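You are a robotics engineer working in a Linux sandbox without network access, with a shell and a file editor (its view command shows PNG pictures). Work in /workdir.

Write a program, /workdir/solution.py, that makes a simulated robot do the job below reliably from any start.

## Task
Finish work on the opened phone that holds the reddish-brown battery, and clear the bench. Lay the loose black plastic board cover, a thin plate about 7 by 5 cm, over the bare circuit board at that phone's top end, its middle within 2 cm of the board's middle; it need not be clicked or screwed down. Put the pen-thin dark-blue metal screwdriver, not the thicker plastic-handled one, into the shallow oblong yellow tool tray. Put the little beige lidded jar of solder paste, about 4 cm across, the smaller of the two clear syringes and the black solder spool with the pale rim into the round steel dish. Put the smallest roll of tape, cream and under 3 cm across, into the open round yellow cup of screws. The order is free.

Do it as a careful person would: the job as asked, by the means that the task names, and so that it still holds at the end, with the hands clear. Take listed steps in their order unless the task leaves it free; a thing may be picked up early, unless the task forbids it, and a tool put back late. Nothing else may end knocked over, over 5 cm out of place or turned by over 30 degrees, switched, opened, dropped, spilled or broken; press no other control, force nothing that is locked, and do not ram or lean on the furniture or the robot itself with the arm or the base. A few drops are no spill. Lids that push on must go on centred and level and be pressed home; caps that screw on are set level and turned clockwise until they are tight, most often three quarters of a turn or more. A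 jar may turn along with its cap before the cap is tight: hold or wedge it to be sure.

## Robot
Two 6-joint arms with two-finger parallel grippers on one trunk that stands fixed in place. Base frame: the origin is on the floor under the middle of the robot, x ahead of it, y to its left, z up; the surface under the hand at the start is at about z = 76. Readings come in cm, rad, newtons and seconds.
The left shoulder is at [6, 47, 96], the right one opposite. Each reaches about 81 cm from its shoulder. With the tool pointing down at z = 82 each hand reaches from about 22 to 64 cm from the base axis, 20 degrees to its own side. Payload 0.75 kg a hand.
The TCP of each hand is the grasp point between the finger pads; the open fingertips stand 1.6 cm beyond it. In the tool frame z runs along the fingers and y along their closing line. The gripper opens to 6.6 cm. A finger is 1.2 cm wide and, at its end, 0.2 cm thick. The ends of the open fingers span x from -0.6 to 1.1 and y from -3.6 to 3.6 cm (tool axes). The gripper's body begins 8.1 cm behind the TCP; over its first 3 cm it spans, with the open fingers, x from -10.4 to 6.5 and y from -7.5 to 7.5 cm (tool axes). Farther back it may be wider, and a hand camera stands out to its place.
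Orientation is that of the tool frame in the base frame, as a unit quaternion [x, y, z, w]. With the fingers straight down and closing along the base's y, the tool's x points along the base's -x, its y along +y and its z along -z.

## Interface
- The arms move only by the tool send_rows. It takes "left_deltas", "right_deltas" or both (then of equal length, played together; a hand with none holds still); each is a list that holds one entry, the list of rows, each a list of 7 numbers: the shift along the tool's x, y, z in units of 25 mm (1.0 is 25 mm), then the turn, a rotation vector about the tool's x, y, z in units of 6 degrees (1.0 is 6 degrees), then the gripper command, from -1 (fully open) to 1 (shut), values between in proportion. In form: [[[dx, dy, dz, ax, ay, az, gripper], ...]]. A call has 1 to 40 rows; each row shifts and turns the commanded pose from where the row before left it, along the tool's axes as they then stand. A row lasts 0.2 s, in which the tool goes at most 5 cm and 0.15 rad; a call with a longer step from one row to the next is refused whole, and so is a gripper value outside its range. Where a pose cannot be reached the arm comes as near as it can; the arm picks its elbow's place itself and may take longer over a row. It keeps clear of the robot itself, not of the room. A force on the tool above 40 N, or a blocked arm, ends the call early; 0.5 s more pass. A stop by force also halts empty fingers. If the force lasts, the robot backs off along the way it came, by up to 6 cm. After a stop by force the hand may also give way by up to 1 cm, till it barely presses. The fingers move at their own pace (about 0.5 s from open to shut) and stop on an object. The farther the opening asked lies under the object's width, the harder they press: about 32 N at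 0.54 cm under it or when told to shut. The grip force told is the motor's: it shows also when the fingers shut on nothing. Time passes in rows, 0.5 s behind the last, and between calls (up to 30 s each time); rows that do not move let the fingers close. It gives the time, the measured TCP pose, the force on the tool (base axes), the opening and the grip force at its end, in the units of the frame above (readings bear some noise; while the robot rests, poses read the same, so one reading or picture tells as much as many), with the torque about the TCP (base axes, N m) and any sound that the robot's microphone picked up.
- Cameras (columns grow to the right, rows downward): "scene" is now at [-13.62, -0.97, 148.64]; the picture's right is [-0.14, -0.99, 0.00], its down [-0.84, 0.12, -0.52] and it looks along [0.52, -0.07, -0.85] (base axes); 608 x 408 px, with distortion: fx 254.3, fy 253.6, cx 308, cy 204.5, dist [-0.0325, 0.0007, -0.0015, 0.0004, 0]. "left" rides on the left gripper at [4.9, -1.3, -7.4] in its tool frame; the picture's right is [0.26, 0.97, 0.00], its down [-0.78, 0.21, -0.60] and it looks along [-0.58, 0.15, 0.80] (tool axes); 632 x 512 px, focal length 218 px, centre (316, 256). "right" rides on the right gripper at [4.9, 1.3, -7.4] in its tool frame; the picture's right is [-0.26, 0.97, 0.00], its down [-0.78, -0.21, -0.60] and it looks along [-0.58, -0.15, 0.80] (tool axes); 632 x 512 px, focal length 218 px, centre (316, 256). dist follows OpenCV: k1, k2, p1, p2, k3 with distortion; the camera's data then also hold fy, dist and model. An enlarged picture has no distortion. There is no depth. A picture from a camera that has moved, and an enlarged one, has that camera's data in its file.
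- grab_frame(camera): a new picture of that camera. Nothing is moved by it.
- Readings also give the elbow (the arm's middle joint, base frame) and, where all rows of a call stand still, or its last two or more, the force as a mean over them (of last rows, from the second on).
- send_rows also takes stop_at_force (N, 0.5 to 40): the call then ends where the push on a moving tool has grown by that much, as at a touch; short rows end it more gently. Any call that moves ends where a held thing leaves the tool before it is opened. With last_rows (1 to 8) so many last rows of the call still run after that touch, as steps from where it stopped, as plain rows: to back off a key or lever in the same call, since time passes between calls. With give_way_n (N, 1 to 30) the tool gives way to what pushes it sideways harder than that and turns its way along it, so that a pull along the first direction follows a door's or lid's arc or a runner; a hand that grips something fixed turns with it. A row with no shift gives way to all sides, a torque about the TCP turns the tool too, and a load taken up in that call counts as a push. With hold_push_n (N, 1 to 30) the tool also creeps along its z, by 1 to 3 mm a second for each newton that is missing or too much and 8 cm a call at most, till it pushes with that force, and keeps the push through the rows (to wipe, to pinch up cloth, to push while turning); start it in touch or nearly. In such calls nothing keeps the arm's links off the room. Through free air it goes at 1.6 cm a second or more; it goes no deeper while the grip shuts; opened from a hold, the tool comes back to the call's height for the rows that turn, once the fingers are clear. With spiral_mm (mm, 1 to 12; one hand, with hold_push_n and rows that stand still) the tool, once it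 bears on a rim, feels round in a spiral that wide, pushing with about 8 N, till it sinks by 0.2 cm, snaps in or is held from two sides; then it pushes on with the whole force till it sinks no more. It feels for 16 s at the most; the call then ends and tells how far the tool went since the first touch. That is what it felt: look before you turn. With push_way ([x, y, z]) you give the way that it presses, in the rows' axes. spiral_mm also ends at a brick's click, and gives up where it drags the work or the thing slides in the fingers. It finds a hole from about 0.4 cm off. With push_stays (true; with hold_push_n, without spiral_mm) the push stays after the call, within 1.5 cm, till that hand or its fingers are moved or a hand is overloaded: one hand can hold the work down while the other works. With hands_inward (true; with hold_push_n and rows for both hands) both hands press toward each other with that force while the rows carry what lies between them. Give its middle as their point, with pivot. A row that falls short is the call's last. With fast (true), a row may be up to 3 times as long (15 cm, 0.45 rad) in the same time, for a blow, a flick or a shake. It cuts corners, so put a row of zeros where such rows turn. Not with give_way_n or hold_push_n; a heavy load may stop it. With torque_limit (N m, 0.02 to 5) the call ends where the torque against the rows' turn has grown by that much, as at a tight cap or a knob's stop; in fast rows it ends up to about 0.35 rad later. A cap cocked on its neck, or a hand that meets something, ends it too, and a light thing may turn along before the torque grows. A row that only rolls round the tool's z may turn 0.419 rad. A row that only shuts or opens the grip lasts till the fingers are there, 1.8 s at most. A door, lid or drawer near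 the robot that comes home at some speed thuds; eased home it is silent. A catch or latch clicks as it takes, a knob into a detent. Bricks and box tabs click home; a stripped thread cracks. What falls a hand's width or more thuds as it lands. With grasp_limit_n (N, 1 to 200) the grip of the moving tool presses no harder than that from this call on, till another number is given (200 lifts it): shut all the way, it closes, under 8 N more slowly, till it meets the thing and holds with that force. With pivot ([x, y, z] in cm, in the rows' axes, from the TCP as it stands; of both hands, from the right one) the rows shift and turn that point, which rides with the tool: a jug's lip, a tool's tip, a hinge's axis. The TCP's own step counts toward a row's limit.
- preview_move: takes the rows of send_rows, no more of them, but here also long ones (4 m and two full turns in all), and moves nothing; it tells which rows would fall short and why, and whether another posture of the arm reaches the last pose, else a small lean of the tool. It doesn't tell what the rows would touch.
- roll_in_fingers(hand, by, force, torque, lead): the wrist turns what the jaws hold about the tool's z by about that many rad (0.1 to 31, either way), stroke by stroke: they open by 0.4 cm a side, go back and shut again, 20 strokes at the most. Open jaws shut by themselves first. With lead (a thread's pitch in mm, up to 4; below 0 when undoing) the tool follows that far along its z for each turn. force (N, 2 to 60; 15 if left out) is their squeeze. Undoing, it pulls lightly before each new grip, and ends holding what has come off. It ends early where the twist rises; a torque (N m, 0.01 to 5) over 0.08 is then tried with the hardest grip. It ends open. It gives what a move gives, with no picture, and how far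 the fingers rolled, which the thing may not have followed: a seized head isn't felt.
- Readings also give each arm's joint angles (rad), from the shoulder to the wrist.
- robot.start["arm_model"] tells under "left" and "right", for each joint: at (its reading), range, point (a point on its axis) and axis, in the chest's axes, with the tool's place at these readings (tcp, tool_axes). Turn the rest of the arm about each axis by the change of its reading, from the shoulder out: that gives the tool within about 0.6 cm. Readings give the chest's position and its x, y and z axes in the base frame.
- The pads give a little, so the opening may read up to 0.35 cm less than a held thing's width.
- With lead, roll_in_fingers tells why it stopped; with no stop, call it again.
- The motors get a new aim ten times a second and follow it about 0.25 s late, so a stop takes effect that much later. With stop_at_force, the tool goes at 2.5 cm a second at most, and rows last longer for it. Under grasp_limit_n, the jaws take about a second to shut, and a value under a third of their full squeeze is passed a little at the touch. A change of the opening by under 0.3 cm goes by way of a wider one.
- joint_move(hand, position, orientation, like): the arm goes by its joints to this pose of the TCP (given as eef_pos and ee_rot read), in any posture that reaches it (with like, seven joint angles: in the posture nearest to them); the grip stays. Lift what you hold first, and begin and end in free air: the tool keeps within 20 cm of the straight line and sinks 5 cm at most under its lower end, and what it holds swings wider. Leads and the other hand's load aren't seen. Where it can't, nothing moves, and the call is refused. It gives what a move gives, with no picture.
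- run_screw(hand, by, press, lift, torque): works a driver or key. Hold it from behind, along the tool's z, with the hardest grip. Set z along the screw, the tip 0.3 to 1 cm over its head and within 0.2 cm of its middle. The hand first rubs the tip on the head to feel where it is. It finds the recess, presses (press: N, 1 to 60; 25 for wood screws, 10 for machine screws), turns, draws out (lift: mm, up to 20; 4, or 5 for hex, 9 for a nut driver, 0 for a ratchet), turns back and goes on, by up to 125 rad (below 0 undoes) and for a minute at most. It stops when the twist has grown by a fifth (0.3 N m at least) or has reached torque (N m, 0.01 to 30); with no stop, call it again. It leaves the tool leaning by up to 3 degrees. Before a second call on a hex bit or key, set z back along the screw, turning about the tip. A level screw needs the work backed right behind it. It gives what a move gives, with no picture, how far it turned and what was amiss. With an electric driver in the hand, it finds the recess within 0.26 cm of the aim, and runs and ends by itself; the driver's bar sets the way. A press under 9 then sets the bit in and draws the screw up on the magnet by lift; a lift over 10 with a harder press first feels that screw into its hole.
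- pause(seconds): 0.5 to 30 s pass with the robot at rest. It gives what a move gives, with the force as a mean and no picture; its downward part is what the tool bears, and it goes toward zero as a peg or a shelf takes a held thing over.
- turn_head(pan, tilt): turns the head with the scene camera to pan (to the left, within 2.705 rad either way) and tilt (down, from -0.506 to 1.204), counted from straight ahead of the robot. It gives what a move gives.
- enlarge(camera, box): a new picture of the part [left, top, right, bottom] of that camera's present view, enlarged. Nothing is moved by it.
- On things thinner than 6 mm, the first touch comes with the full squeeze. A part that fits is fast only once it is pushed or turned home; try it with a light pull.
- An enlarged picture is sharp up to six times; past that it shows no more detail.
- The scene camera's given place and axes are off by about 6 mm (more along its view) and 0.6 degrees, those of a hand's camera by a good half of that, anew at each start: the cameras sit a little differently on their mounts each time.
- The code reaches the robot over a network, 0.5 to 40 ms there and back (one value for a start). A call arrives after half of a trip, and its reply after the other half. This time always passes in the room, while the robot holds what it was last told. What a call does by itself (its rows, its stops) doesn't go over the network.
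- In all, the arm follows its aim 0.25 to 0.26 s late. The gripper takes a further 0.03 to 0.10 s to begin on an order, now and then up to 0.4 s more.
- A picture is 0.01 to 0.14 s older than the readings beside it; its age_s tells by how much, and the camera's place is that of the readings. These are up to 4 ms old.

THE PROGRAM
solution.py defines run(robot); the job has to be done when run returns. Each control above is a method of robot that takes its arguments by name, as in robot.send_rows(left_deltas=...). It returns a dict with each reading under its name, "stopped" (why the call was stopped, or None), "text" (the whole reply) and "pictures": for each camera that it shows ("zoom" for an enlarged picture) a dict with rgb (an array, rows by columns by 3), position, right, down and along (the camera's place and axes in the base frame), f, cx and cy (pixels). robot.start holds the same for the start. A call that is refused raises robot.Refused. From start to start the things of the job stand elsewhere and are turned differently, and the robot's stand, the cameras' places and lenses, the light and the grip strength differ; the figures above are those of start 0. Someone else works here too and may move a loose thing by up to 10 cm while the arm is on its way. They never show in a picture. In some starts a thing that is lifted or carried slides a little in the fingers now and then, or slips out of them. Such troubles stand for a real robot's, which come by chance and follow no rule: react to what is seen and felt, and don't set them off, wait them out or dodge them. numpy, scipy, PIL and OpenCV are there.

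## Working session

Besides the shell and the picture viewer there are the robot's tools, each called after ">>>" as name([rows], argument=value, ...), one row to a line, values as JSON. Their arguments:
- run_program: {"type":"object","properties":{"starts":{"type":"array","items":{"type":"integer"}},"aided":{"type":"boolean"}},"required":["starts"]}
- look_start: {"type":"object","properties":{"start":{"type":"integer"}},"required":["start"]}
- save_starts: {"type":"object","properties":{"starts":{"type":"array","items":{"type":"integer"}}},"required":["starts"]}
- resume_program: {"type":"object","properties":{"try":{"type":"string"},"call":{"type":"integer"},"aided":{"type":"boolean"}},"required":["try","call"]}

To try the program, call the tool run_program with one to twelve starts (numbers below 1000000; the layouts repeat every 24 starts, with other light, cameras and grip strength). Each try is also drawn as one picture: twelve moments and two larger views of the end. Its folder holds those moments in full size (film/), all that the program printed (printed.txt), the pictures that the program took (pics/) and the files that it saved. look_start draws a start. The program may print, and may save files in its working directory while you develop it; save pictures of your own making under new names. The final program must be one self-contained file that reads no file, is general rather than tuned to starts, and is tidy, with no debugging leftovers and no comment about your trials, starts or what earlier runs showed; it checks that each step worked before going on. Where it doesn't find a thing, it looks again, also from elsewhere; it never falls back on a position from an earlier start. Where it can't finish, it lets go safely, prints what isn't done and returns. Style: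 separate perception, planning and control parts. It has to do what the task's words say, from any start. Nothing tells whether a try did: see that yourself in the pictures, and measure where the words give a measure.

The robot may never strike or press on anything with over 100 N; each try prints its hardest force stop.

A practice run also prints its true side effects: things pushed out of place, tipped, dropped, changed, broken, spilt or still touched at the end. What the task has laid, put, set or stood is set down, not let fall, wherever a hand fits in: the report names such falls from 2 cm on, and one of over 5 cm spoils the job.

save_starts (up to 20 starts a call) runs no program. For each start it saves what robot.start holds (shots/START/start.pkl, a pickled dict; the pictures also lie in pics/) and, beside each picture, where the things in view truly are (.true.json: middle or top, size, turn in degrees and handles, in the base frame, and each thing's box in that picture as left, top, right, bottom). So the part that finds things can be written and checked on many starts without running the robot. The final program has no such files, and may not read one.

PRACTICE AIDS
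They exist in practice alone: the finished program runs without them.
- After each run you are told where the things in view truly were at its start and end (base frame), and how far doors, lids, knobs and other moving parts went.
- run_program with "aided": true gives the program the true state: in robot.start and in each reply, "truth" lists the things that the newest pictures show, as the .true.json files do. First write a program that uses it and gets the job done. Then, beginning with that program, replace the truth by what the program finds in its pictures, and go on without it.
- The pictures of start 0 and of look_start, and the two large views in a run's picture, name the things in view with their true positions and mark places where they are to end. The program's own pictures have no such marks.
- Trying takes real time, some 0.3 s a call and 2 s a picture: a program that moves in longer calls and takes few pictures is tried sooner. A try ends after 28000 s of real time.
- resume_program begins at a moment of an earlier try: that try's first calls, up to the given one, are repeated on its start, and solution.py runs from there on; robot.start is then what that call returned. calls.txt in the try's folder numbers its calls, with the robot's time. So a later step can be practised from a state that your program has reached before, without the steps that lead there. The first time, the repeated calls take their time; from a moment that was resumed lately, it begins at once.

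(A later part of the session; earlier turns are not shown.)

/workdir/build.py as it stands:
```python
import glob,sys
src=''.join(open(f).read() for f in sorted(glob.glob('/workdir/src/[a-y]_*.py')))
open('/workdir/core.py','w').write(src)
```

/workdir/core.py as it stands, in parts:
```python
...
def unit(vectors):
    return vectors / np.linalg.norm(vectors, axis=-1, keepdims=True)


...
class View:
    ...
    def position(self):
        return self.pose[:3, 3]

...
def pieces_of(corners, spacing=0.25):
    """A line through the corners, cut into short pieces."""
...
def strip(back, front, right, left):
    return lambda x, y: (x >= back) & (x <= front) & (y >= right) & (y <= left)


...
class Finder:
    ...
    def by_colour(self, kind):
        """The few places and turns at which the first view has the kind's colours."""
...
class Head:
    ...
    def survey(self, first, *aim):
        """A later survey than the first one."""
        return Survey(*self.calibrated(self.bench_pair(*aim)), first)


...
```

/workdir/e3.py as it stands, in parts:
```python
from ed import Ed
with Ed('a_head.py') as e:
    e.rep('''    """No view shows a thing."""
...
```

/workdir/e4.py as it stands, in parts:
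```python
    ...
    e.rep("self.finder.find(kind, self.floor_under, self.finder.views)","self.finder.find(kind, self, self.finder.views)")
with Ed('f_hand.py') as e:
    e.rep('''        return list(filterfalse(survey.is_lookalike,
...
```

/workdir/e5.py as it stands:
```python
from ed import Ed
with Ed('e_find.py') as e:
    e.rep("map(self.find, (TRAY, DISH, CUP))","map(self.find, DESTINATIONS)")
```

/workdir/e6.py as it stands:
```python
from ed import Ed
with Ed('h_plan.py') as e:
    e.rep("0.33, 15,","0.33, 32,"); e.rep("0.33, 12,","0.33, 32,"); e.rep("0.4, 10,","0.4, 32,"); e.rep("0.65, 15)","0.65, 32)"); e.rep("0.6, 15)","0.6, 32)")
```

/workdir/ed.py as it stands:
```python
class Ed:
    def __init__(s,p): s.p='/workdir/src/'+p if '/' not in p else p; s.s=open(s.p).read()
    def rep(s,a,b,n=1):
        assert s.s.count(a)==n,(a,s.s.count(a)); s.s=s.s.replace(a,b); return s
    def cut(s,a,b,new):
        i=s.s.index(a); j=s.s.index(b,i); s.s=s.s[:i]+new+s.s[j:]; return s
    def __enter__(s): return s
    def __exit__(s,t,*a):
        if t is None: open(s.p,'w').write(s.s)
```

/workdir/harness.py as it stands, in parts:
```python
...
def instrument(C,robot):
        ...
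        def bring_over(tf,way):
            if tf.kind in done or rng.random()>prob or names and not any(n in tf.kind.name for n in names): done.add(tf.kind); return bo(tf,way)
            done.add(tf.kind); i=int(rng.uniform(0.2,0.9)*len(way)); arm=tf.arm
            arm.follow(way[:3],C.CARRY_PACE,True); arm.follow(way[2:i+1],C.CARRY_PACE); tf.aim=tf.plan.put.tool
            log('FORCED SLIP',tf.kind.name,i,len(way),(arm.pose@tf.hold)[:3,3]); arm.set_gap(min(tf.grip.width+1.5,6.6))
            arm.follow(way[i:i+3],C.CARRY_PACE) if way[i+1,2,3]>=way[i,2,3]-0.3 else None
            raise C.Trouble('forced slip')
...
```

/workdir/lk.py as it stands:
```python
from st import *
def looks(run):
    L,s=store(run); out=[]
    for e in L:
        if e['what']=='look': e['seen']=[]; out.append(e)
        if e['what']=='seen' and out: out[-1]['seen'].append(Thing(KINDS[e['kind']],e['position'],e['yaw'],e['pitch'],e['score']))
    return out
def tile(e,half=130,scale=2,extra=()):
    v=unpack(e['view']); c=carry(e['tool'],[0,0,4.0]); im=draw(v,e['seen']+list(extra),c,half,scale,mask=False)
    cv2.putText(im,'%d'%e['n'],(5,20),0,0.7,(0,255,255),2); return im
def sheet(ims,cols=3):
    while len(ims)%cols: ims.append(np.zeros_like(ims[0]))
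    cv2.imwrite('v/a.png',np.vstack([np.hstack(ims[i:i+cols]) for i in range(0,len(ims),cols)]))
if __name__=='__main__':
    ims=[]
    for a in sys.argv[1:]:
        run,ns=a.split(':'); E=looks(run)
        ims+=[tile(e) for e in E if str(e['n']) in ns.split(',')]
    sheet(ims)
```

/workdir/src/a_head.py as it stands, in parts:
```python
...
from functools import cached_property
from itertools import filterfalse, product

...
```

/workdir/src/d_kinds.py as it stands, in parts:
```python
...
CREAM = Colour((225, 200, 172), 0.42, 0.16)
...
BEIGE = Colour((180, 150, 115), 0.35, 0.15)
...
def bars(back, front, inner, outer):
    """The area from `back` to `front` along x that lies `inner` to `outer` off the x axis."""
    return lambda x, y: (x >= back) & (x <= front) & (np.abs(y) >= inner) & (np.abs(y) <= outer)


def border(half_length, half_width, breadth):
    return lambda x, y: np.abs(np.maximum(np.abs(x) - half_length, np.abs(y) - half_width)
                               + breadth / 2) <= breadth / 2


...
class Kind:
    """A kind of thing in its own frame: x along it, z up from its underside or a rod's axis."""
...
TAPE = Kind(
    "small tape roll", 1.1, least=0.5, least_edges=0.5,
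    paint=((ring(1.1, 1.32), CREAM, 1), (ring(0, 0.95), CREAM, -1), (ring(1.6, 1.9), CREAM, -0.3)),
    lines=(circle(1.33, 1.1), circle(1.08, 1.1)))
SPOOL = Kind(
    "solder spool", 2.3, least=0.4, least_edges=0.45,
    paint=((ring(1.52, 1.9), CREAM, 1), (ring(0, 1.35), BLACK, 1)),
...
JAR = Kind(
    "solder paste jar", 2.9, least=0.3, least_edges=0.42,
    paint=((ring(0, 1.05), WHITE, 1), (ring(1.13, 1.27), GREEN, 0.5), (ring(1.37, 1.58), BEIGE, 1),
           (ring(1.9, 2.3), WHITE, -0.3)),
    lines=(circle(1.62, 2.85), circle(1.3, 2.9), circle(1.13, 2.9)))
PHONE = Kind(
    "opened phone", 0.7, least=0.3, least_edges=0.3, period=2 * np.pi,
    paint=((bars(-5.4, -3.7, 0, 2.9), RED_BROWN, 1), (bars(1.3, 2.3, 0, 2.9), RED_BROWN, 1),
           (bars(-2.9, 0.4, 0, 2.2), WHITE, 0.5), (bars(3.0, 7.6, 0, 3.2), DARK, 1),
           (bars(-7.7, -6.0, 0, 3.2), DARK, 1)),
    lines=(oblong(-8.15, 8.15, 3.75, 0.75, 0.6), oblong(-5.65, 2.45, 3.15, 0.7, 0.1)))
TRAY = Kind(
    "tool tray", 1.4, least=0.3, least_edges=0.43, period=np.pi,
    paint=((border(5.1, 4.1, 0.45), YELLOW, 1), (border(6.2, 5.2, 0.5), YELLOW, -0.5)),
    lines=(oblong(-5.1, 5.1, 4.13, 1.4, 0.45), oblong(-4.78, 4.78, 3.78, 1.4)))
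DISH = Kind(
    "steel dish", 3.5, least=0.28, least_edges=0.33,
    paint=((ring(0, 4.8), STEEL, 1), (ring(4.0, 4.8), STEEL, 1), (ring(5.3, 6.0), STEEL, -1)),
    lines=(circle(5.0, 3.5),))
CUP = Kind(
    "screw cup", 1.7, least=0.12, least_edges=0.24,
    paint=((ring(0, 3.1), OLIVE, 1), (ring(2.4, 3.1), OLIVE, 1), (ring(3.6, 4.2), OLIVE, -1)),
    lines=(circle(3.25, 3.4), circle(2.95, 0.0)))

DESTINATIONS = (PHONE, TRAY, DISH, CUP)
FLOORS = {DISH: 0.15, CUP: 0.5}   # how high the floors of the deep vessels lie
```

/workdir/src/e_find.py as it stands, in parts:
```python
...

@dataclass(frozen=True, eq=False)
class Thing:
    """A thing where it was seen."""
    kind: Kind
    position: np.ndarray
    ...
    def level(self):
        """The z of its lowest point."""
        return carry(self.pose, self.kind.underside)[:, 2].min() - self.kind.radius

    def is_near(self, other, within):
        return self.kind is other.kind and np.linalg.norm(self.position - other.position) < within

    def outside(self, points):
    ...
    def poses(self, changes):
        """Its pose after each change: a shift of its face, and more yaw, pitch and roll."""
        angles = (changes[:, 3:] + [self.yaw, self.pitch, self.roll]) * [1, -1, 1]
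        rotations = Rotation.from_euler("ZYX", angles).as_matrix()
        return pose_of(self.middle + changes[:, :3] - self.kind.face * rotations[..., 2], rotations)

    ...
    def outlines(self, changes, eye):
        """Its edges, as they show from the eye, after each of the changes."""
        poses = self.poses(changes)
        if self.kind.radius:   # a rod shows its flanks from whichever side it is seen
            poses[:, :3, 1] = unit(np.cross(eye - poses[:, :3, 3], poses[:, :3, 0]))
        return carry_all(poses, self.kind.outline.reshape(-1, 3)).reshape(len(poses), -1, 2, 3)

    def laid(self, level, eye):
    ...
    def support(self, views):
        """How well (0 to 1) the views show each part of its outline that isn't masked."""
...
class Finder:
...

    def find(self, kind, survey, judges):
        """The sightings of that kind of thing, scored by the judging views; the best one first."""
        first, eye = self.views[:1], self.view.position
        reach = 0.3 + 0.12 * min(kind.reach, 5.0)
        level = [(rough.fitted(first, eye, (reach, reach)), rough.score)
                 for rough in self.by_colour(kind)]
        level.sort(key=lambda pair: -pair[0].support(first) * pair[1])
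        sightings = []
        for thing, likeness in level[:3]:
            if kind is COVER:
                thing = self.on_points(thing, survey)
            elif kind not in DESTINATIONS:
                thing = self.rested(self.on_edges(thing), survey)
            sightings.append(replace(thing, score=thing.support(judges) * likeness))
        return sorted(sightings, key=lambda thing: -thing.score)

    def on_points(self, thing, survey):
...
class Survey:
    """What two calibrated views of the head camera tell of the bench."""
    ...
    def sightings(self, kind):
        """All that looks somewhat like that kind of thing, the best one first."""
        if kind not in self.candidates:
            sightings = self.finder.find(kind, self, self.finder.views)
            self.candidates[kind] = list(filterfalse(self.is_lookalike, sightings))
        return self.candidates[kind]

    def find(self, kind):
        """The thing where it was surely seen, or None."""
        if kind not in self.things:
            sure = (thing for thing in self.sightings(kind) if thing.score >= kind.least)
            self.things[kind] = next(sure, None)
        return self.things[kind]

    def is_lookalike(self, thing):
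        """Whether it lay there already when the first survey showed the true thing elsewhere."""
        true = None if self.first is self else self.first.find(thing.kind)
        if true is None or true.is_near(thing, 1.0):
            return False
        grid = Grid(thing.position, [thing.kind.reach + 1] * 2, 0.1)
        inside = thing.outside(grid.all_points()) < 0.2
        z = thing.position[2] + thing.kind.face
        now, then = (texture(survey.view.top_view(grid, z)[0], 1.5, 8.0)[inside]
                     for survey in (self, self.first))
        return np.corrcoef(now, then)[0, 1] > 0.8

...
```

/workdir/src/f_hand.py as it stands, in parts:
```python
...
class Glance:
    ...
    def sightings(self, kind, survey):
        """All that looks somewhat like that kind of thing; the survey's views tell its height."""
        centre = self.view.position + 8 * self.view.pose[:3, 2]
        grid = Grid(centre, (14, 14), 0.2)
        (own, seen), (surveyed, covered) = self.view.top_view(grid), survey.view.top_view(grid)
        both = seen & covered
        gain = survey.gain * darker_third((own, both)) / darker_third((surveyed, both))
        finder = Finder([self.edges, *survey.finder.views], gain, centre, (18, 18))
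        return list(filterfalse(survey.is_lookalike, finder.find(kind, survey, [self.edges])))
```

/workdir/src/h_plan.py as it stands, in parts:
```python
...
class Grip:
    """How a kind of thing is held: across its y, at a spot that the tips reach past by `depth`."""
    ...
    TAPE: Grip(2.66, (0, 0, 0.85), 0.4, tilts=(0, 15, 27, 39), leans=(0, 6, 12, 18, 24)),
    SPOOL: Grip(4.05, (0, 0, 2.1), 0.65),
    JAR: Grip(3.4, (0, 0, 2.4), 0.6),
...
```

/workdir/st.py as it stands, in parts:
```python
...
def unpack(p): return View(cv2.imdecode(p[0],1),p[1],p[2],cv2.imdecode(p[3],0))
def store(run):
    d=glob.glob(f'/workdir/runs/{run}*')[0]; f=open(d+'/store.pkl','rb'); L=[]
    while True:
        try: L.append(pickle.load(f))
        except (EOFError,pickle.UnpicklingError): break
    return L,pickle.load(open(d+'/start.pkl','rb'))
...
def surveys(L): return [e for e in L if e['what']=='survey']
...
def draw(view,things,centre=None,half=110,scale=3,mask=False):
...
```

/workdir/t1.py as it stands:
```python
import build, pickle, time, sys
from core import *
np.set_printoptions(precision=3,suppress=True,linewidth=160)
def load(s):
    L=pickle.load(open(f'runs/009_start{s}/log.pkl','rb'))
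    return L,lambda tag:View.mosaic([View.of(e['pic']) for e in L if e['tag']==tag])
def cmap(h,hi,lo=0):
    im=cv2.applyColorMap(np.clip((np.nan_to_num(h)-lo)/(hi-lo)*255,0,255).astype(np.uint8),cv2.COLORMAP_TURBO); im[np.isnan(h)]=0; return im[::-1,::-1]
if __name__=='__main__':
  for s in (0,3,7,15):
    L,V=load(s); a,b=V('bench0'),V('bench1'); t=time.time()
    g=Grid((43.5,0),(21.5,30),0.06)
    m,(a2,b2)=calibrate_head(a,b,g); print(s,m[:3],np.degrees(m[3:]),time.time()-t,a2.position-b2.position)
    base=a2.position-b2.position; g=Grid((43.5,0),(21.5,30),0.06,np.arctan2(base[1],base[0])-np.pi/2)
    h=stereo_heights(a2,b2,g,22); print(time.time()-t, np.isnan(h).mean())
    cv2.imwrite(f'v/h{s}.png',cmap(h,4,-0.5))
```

View /workdir/v/a.png

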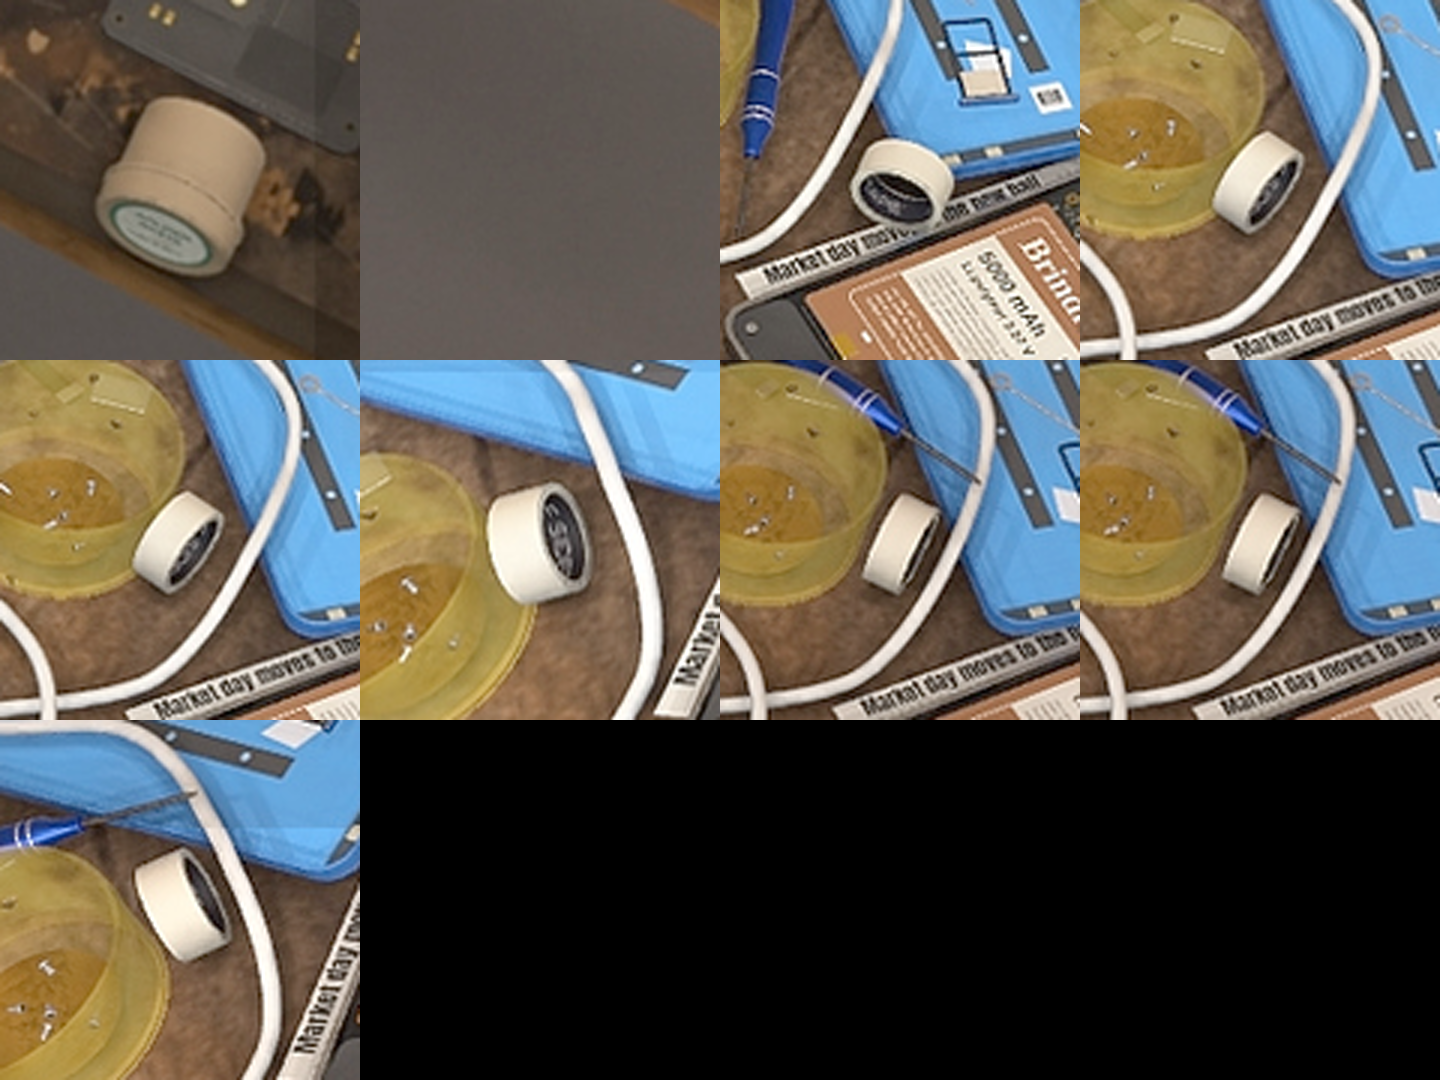

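```bash
cd /workdir; cp -r src src_old5; python3 - <<'E'
from ed import Ed
with Ed('d_kinds.py') as e:
    e.rep('''DESTINATIONS = (PHONE, TRAY, DISH, CUP)
''','''
def toppled(kind, radius, colour):
    """A round thing that has fallen on its side is a short, thick rod."""
    half, angles = kind.face / 2, np.linspace(0, np.pi, 13)
    arc = radius * np.column_stack([0 * angles, np.cos(angles), np.sin(angles)])
    corners = [*(arc - [half, 0, 0]), *(arc[::-1] + [half, 0, 0]), arc[0] - [half, 0, 0]]
    return Kind(kind.name, 0.8 * radius, least=0.5, least_edges=0.45, period=np.pi, radius=radius,
                paint=((bars(-0.8 * half, 0.8 * half, 0, 0.5 * radius), colour, 1),
                       (bars(-0.8 * half, 0.8 * half, 0.5 * radius, 0.9 * radius), colour, 1),
                       (border(half + 0.7, radius + 0.9, 0.4), colour, -1)),
                lines=(pieces_of(corners, 0.3),))


TOPPLED = {TAPE: toppled(TAPE, 1.33, CREAM), JAR: toppled(JAR, 1.62, BEIGE)}
DESTINATIONS = (PHONE, TRAY, DISH, CUP)
''')
with Ed('e_find.py') as e:
    e.rep('''            poses[:, :3, 1] = unit(np.cross(eye - poses[:, :3, 3], poses[:, :3, 0]))
''','''            poses[:, :3, 1] = unit(np.cross(eye - poses[:, :3, 3], poses[:, :3, 0]))
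            poses[:, :3, 2] = np.cross(poses[:, :3, 0], poses[:, :3, 1])
''')
E
python3 build.py; cat > t57.py <<'E'
from st import *
from lk import sheet
ims=[]
for run,i,k,n in (('020_start63',3,JAR,'solder paste jar'),('026_start76',3,TAPE,'small tape roll'),('026_start77',2,TAPE,'small tape roll'),('026_start80',2,TAPE,'small tape roll')):
    L,s=store(run); S=surveys(L); first=Survey(*[unpack(v) for v in S[0]['views']]); e=S[i-1]; sv=Survey(*[unpack(v) for v in e['views']],first)
    X=sv.sightings(TOPPLED[k]); t=e['truth'][n]
    print(run,t['centre'],t['yaw'],[(x.position.round(2),round(np.degrees(x.yaw)),round(np.degrees(x.pitch)),round(float(x.score),2)) for x in X],'upright',[round(float(x.score),2) for x in sv.sightings(k)])
    print('   first',[(x.position.round(1),round(float(x.score),2)) for x in first.sightings(TOPPLED[k])])
    ims+=[draw(unpack(v),X[:1],np.array(t['centre']),50,3) for v in e['views']]
sheet(ims,4)
E
python3 t57.py
```

```text
020_start63 [24.0, 3.9, 77.5] -88.0 [(array([24.1 ,  3.99, 77.73]), 89, 4, 0.38), (array([51.7 , 11.21, 77.94]), 75, -13, 0.36), (array([52.01,  8.9 , 77.62]), 91, 0, 0.32)] upright [0.14]
   first [(array([51.7, 11.3, 77.9]), 0.34), (array([52. ,  9. , 77.7]), 0.33), (array([ 53.1, -18.8,  77.6]), 0.2)]
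026_start76 [40.4, 15.9, 77.4] -84.0 [(array([40.28, 15.88, 77.33]), 186, 0, 0.72), (array([36.42, 28.04, 77.56]), -3, 24, 0.42), (array([ 53.1 , -13.41,  79.81]), 89, -3, 0.27)] upright [0.59]
   first [(array([36.4, 28. , 77.6]), 0.42), (array([30. , 28.7, 77.5]), 0.34), (array([61.5,  8.2, 77.3]), 0.24)]
026_start77 [41.1, 19.9, 77.4] -12.0 [(array([41.11, 19.92, 77.33]), 78, 0, 0.75), (array([36.5 , 28.14, 77.57]), -4, 26, 0.41), (array([30.1 , 28.76, 77.53]), -2, 21, 0.34)] upright []
   first [(array([36.5, 28.1, 77.6]), 0.41), (array([30.1, 28.7, 77.5]), 0.34), (array([61.5,  8.3, 77.3]), 0.23)]
026_start80 [41.3, 14.4, 77.4] 0.0 [(array([41.26, 14.4 , 77.33]), 91, 0, 0.72), (array([59.31, 31.55, 77.33]), 110, 0, 0.37), (array([58.4 , 29.75, 80.05]), 121, 0, 0.25)] upright []
   first [(array([59.1, 31.4, 77.3]), 0.39), (array([49.4, 29.1, 79.6]), 0.35), (array([58.1, 29.6, 80.1]), 0.25)]
```

View /workdir/v/a.png

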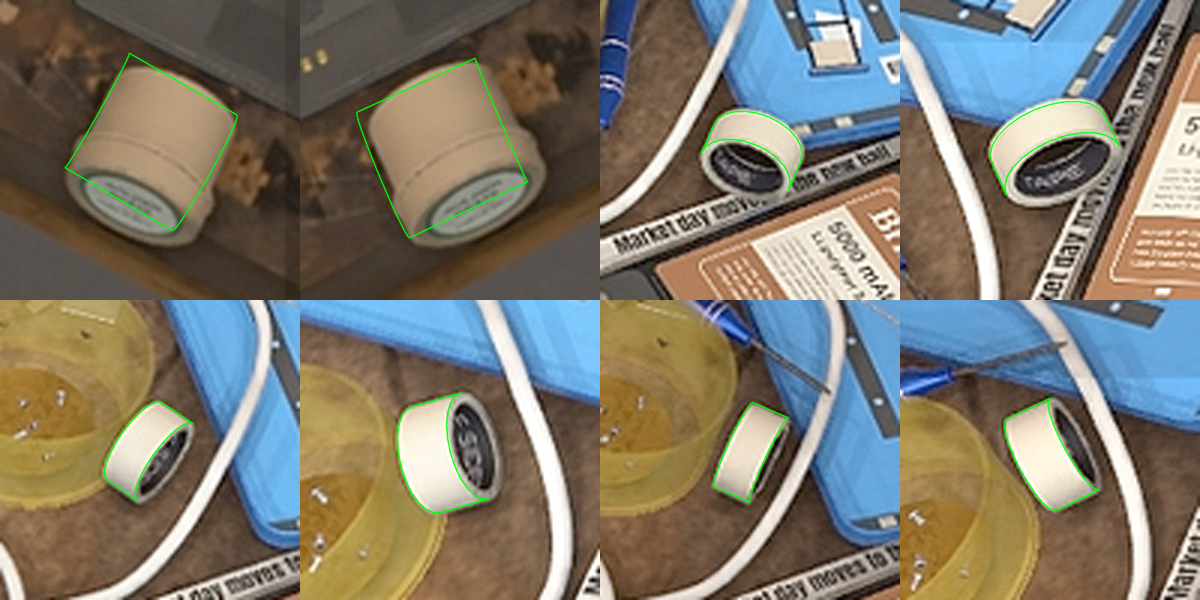

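```bash
cd /workdir; cp src_old5/d_kinds.py src/d_kinds.py; python3 - <<'E'
from ed import Ed
with Ed('d_kinds.py') as e:
    e.rep('''

@dataclass(frozen=True, eq=False)
class Kind:''','''

def drum(half_length, radius):
    """The flanks of a short, thick rod, and those halves of its ends that face the eye."""
    angles = np.linspace(0, np.pi, 13)
    arc = np.column_stack([np.full(13, half_length), radius * np.cos(angles), radius * np.sin(angles)])
    return pieces_of([*arc, *arc[::-1] * [-1, 1, 1], arc[0]], 0.3)


@dataclass(frozen=True, eq=False)
class Kind:'''.replace('''    arc = np.column_stack([np.full(13, half_length), radius * np.cos(angles), radius * np.sin(angles)])
''','''    arc = np.array([(half_length, radius * np.cos(at), radius * np.sin(at)) for at in angles])
'''))
    e.rep('''SPOOL = Kind(
''','''TAPE_ON_EDGE = Kind(
    TAPE.name, 1.05, least=0.52, least_edges=0.45, period=np.pi, radius=1.33,
    paint=((bars(-0.45, 0.45, 0, 0.65), CREAM, 1), (bars(-0.45, 0.45, 0.65, 1.2), CREAM, 1),
           (border(1.25, 2.25, 0.4), CREAM, -1)),
    lines=(drum(0.55, 1.33),))
SPOOL = Kind(
''')
    e.rep('''DESTINATIONS = (PHONE, TRAY, DISH, CUP)
''','''DESTINATIONS = (PHONE, TRAY, DISH, CUP)
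POSTURES = {TAPE: (TAPE, TAPE_ON_EDGE)}   # a roll that has fallen may stay on its edge
''')
with Ed('e_find.py') as e:
    e.rep('''        return self.kind is other.kind and np.linalg.norm(self.position - other.position) < within
''','''        distance = np.linalg.norm(self.position - other.position)
        return self.kind.name == other.kind.name and distance < within
''')
    e.rep('''    def find(self, kind, survey, judges):
        """The sightings of that kind of thing, scored by the judging views; the best one first."""
        first, eye''','''    def sightings(self, kind, survey, judges):
        """All that looks somewhat like that kind of thing, in any posture; the best one first."""
        things = [thing for posture in POSTURES.get(kind, [kind])
                  for thing in self.find(posture, survey, judges)
                  if not survey.is_lookalike(kind, thing)]
        return sorted(things, key=lambda thing: -thing.score)

    def find(self, kind, survey, judges):
        """The few best fits of the kind's model, scored by the judging views."""
        first, eye''')
    e.rep('''        sightings = []
        for thing, likeness in level[:3]:''','''        for thing, likeness in level[:3]:''')
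    e.rep('''            sightings.append(replace(thing, score=thing.support(judges) * likeness))
        return sorted(sightings, key=lambda thing: -thing.score)
''','''            yield replace(thing, score=thing.support(judges) * likeness)
''')
    e.rep('''        """All that looks somewhat like that kind of thing, the best one first."""
        if kind not in self.candidates:
            sightings = self.finder.find(kind, self, self.finder.views)
            self.candidates[kind] = list(filterfalse(self.is_lookalike, sightings))
''','''        if kind not in self.candidates:
            self.candidates[kind] = self.finder.sightings(kind, self, self.finder.views)
''')
    e.rep("if thing.score >= kind.least)","if thing.score >= thing.kind.least)")
    e.rep("def is_lookalike(self, thing):","def is_lookalike(self, kind, thing):")
    e.rep("self.first.find(thing.kind)\n        if true","self.first.find(kind)\n        if true")
with Ed('f_hand.py') as e:
    e.rep("list(filterfalse(survey.is_lookalike, finder.find(kind, survey, [self.edges])))","finder.sightings(kind, survey, [self.edges])")
with Ed('a_head.py') as e:
    e.rep("from itertools import filterfalse, product","from itertools import product")
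with Ed('h_plan.py') as e:
    e.rep('''    SPOOL: Grip(''','''    TAPE_ON_EDGE: Grip(2.66, (0, 0, 0), 0.5, tilts=(0, 15, 27, 39), leans=(0, 12, 24)),
    SPOOL: Grip(''')
E
python3 build.py; cat t46.py; cat > t57.py <<'E'
from st import *
for run in sys.argv[1:]:
    L,s=store(run); S=surveys(L); first=None; out=[]
    for e in S[:4]+S[-1:]:
        sv=Survey(*[unpack(v) for v in e['views']],first); first=first or sv
        X=sv.sightings(TAPE); t=e['truth'].get('small tape roll')
        out.append(' '.join('%s%s%.2f'%('E' if x.kind is TAPE_ON_EDGE else 'U','*' if t and np.linalg.norm((x.position-t['centre'])[:2])<1.5 else '',x.score) for x in X[:3]))
    print(run[:3]+run[9:],' | '.join(out))
E
python3 t57.py 026_start76 026_start77 026_start80 027_start102 027_start105 027_start108 027_start111 027_start114 027_start117 > v/a.txt & python3 t57.py 025_start51 025_start54 025_start72 025_start84 025_start87 025_start99 019_start59 023_start70 023_start71 > v/b.txt; wait; cat v/a.txt v/b.txt
```

```text
from rp import *
for a in sys.argv[1:]:
    run,i,name=a.split(':'); L,arms,sv,pl=replay(run,int(i)); k=[v for n,v in KINDS.items() if name in n][0]
    t0=time.time(); th0=sv.find(k) or sv.sightings(k)[0]; tg=sv.find(TARGETS[k]); t1=time.time()
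    cont=[o for o in (sv.find(o) for o in TARGETS if o is not k) if o and tg.outside(o.position)<0]; t2=time.time()
    try:
        p=pl.plan(arms,th0,tg,cont,[]); w,_=pl.carry_way(p,p.pick.tool,inverse(p.pick.tool)@p.pick.thing)
        print(a,th(th0),'|',p.arm.name,'%.2f %.2f'%(p.pick.cost,p.put.cost),describe(p.pick.tool),'off',(p.pick.thing[:3,3]-th0.position).round(2),'zs',(w[::3,2,3]-76).round(1),'put',p.put.tool[2,3].round(1)-76,'%.0f %.0f %.0fs'%(t1-t0,t2-t1,time.time()-t2))
    except Trouble as e: print(a,e)
02676 U*0.88 U0.43 E0.40 | U*0.65 | U*0.59 | U*0.57 | U*0.80
02677 U*0.88 U0.43 E0.39 | E*0.75 | E*0.74 | E*0.73 | E*0.75
02680 U*0.87 U0.41 E0.38 | E*0.74 | E0.22 | E*0.52 | E*0.72
027102 U*0.89 E0.29 U0.27 | U*0.89 | U*0.83 | U*0.83 | U*0.83
027105 U*0.87 U0.40 E0.35 | U*0.86 | U*0.83 | U*0.82 | U*0.82
027108 U*0.89 E0.40 U0.30 | U*0.90 | U*0.83 | U*0.84 | U*0.84
027111 U*0.88 U0.41 E0.39 | U*0.88 | U*0.84 | U*0.83 | U*0.83
027114 U*0.87 U0.40 E0.35 | U*0.86 | U*0.77 | U*0.76 | U*0.77
027117 U*0.87 E0.32 U0.25 | U*0.87 | U*0.81 | U*0.80 | U*0.81 U0.45
02551 U*0.86 U0.42 E0.40 | U*0.86 | U*0.78 | U*0.80 | U*0.80
02554 U*0.87 U0.42 E0.42 | U*0.87 | U*0.80 | U*0.80 | U*0.80
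02572 U*0.89 U0.43 E0.35 | U*0.89 | U*0.78 | U*0.78 | U*0.78
02584 U*0.87 U0.40 E0.35 | U*0.87 | U*0.80 | U*0.80 | U*0.78
02587 U*0.88 U0.40 E0.34 | U*0.89 | U*0.78 | U*0.77 | U*0.77
02599 U*0.88 E0.31 E0.29 | U*0.89 | U*0.84 | U*0.84 | U*0.84
01959 U*0.82 U0.45 E0.34 | U*0.81 | U*0.64 | U*0.80 | U*0.76
02370 U*0.88 U0.39 E0.29 | U*0.88 | U*0.79 | U*0.77 | U*0.77
02371 U*0.85 U0.46 E0.30 | U*0.86 | U*0.80 | U*0.80 | U*0.79
```

```bash
cd /workdir; cat > t58.py <<'E'
from st import *
from dataclasses import replace
import pickle,os
cases=[('026_start76',i) for i in (3,4,5)]+[('026_start77',i) for i in (2,3,6,9)]+[('026_start80',i) for i in (2,3,4,6,9)]
SV=[]
for run in ('026_start76','026_start77','026_start80'):
    L,s=store(run); S=surveys(L); first=Survey(*[unpack(v) for v in S[0]['views']])
    for r,i in cases:
        if r==run:
            e=S[i-1]; SV.append((run[-2:],i,Survey(*[unpack(v) for v in e['views']],first),np.array(e['truth']['small tape roll']['centre'])))
V={'now':TAPE_ON_EDGE.paint,
 'b':((bars(-0.4,0.4,0,0.65),CREAM,1),(bars(-0.4,0.4,0.65,1.15),CREAM,1),(bars(-0.5,0.5,1.9,2.4),CREAM,-1),(bars(1.1,1.5,0,1.2),CREAM,-0.5),(bars(-1.5,-1.1,0,1.2),CREAM,-0.5)),
 'c':((bars(-0.45,0.45,0,0.65),CREAM,1),(bars(-0.45,0.45,0.65,1.15),CREAM,1),(strip(-0.5,0.5,1.8,2.3),CREAM,-1),(strip(-0.5,0.5,-2.3,-1.8),CREAM,-1),(bars(1.0,1.4,0,0.8),CREAM,-0.5),(bars(-1.4,-1.0,0,0.8),CREAM,-0.5)),
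}
for n,p in V.items():
    k=replace(TAPE_ON_EDGE,paint=p); out=[]
    for r,i,sv,c in SV:
        R=sv.finder.by_colour(k); j=[a for a,x in enumerate(R) if np.linalg.norm((x.position-c)[:2])<1.2]
        F=[x for x in sv.finder.find(k,sv,sv.finder.views) if np.linalg.norm((x.position-c)[:2])<1.2]
        out.append('%s:%d %s/%.2f %s'%(r,i,'#%d %.2f'%(j[0],R[j[0]].score) if j else '-',R[-1].score,'%.2f'%max(x.score for x in F) if F else '--'))
    print(n,' | '.join(out))
E
python3 t58.py
```

```text
now 76:3 -/0.93 -- | 76:4 -/0.94 -- | 76:5 -/0.94 -- | 77:2 #0 0.99/0.95 0.75 | 77:3 #0 0.99/0.94 0.74 | 77:6 #0 0.99/0.95 0.71 | 77:9 #0 0.99/0.94 0.73 | 80:2 #0 0.97/0.94 0.74 | 80:3 -/0.93 -- | 80:4 #0 0.96/0.93 0.52 | 80:6 #0 0.96/0.94 0.74 | 80:9 -/0.93 --
b 76:3 #1 0.95/0.90 0.74 | 76:4 #4 0.91/0.91 0.73 | 76:5 #4 0.92/0.92 0.73 | 77:2 #0 1.00/0.90 0.76 | 77:3 #0 1.01/0.91 0.75 | 77:6 #0 1.01/0.91 0.72 | 77:9 #0 1.00/0.90 0.75 | 80:2 #0 0.95/0.92 0.72 | 80:3 #3 0.92/0.91 0.44 | 80:4 #3 0.94/0.90 0.72 | 80:6 #1 0.95/0.91 0.73 | 80:9 -/0.91 --
c 76:3 #1 0.96/0.91 0.76 | 76:4 #1 0.93/0.90 0.74 | 76:5 #1 0.93/0.90 0.74 | 77:2 #0 1.00/0.90 0.76 | 77:3 #0 1.00/0.91 0.75 | 77:6 #0 1.00/0.90 0.72 | 77:9 #0 1.00/0.90 0.76 | 80:2 #0 0.98/0.92 0.73 | 80:3 #3 0.94/0.91 0.73 | 80:4 #0 0.97/0.93 0.75 | 80:6 #0 0.98/0.92 0.75 | 80:9 #0 0.95/0.92 0.71
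```

```bash
cd /workdir; python3 - <<'E'
from ed import Ed
with Ed('d_kinds.py') as e:
    e.rep('''    paint=((bars(-0.45, 0.45, 0, 0.65), CREAM, 1), (bars(-0.45, 0.45, 0.65, 1.2), CREAM, 1),
           (border(1.25, 2.25, 0.4), CREAM, -1)),
''','''    paint=((bars(-0.45, 0.45, 0, 0.65), CREAM, 1), (bars(-0.45, 0.45, 0.65, 1.15), CREAM, 1),
           (strip(-0.5, 0.5, 1.8, 2.3), CREAM, -1), (strip(-0.5, 0.5, -2.3, -1.8), CREAM, -1),
           (bars(1.0, 1.4, 0, 0.8), CREAM, -0.5), (bars(-1.4, -1.0, 0, 0.8), CREAM, -0.5)),
''')
E
python3 build.py; sed -i 's/w,_=pl.carry_way/print(describe(p.put.tool),(p.put.thing[:3,3]-tg.position).round(2)); w,_=pl.carry_way/' t46.py; python3 t46.py 026_start77:2:tape 026_start80:2:tape 026_start76:3:tape > v/b.txt & python3 t57.py 026_start76 026_start80 027_start102 027_start108 027_start117 025_start51 025_start54 019_start59 023_start71 > v/a.txt; wait; cat v/a.txt v/b.txt
```

```text
02676 U*0.88 U0.43 E0.33 | U*0.65 | E*0.76 U*0.59 | E*0.74 U*0.57 | U*0.80
02680 U*0.87 U0.41 E0.41 | E*0.73 | E*0.73 E0.30 | E*0.75 E0.22 | E*0.73
027102 U*0.89 E0.41 E0.38 | U*0.89 | U*0.83 | U*0.83 | U*0.83
027108 U*0.89 E0.41 E0.40 | U*0.90 | U*0.83 | U*0.84 | U*0.84
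027117 U*0.87 E0.27 U0.25 | U*0.87 | U*0.81 | U*0.80 | U*0.81 U0.45
02551 U*0.86 E0.46 U0.42 | U*0.86 | U*0.78 | U*0.80 | U*0.80
02554 U*0.87 U0.42 E0.26 | U*0.87 | U*0.80 | U*0.80 | U*0.80
01959 U*0.82 U0.45 E0.25 | U*0.81 | U*0.64 | U*0.80 | U*0.76
02371 U*0.85 U0.46 E0.42 | U*0.86 | U*0.80 | U*0.80 | U*0.79
[41.59 23.92 80.51] tilt 51.0->34 xh -145.6 [1.   0.5  3.58]
026_start77:2:tape small tape roll [41.11 19.92 77.33] yaw 77.6 pitch 0.0 sc 0.76 | left 4.41 1.39 [40.56 19.87 78.35] tilt 28.7->58 xh -97.4 off [-0.34  0.07 -0.06] zs [2.3 5.2 7.1 7.1 7.1 7.1 7.1 7.1 7.1 7.1] put 4.5 10 23 10s
[40.46 17.51 81.06] tilt 51.0->68 xh -111.2 [ 0.   -0.5   4.13]
026_start80:2:tape small tape roll [41.16 14.36 77.33] yaw 88.8 pitch 0.0 sc 0.73 | right 7.94 3.64 [41.13 13.97 78.42] tilt 43.1->65 xh -75.8 off [ 0.33 -0.01  0.12] zs [2.4 5.2 7.  7.  7.  7.  7.1] put 5.099999999999994 12 25 5s
[39.92 24.35 80.86] tilt 28.7->0 xh -24.6 [-0.13 -0.38  4.1 ]
026_start76:3:tape small tape roll [40.32 15.87 77.36] yaw 185.5 pitch -3.2 sc 0.76 | left 6.00 5.23 [39.42 16.49 78.23] tilt 31.7->22 xh 0.3 off [-0.09  0.83  0.15] zs [2.2 4.9 7.6 7.6 7.6 7.6 7.6] put 4.900000000000006 11 30 11s
```

```bash
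cd /workdir; sed -i 's/rng.uniform(0.2,0.9)/rng.uniform(0.62,0.86)/' harness.py; echo "screwdriver tape" > only.txt; echo "1 8 tape" > slip.txt
```

```text
(no output)
```

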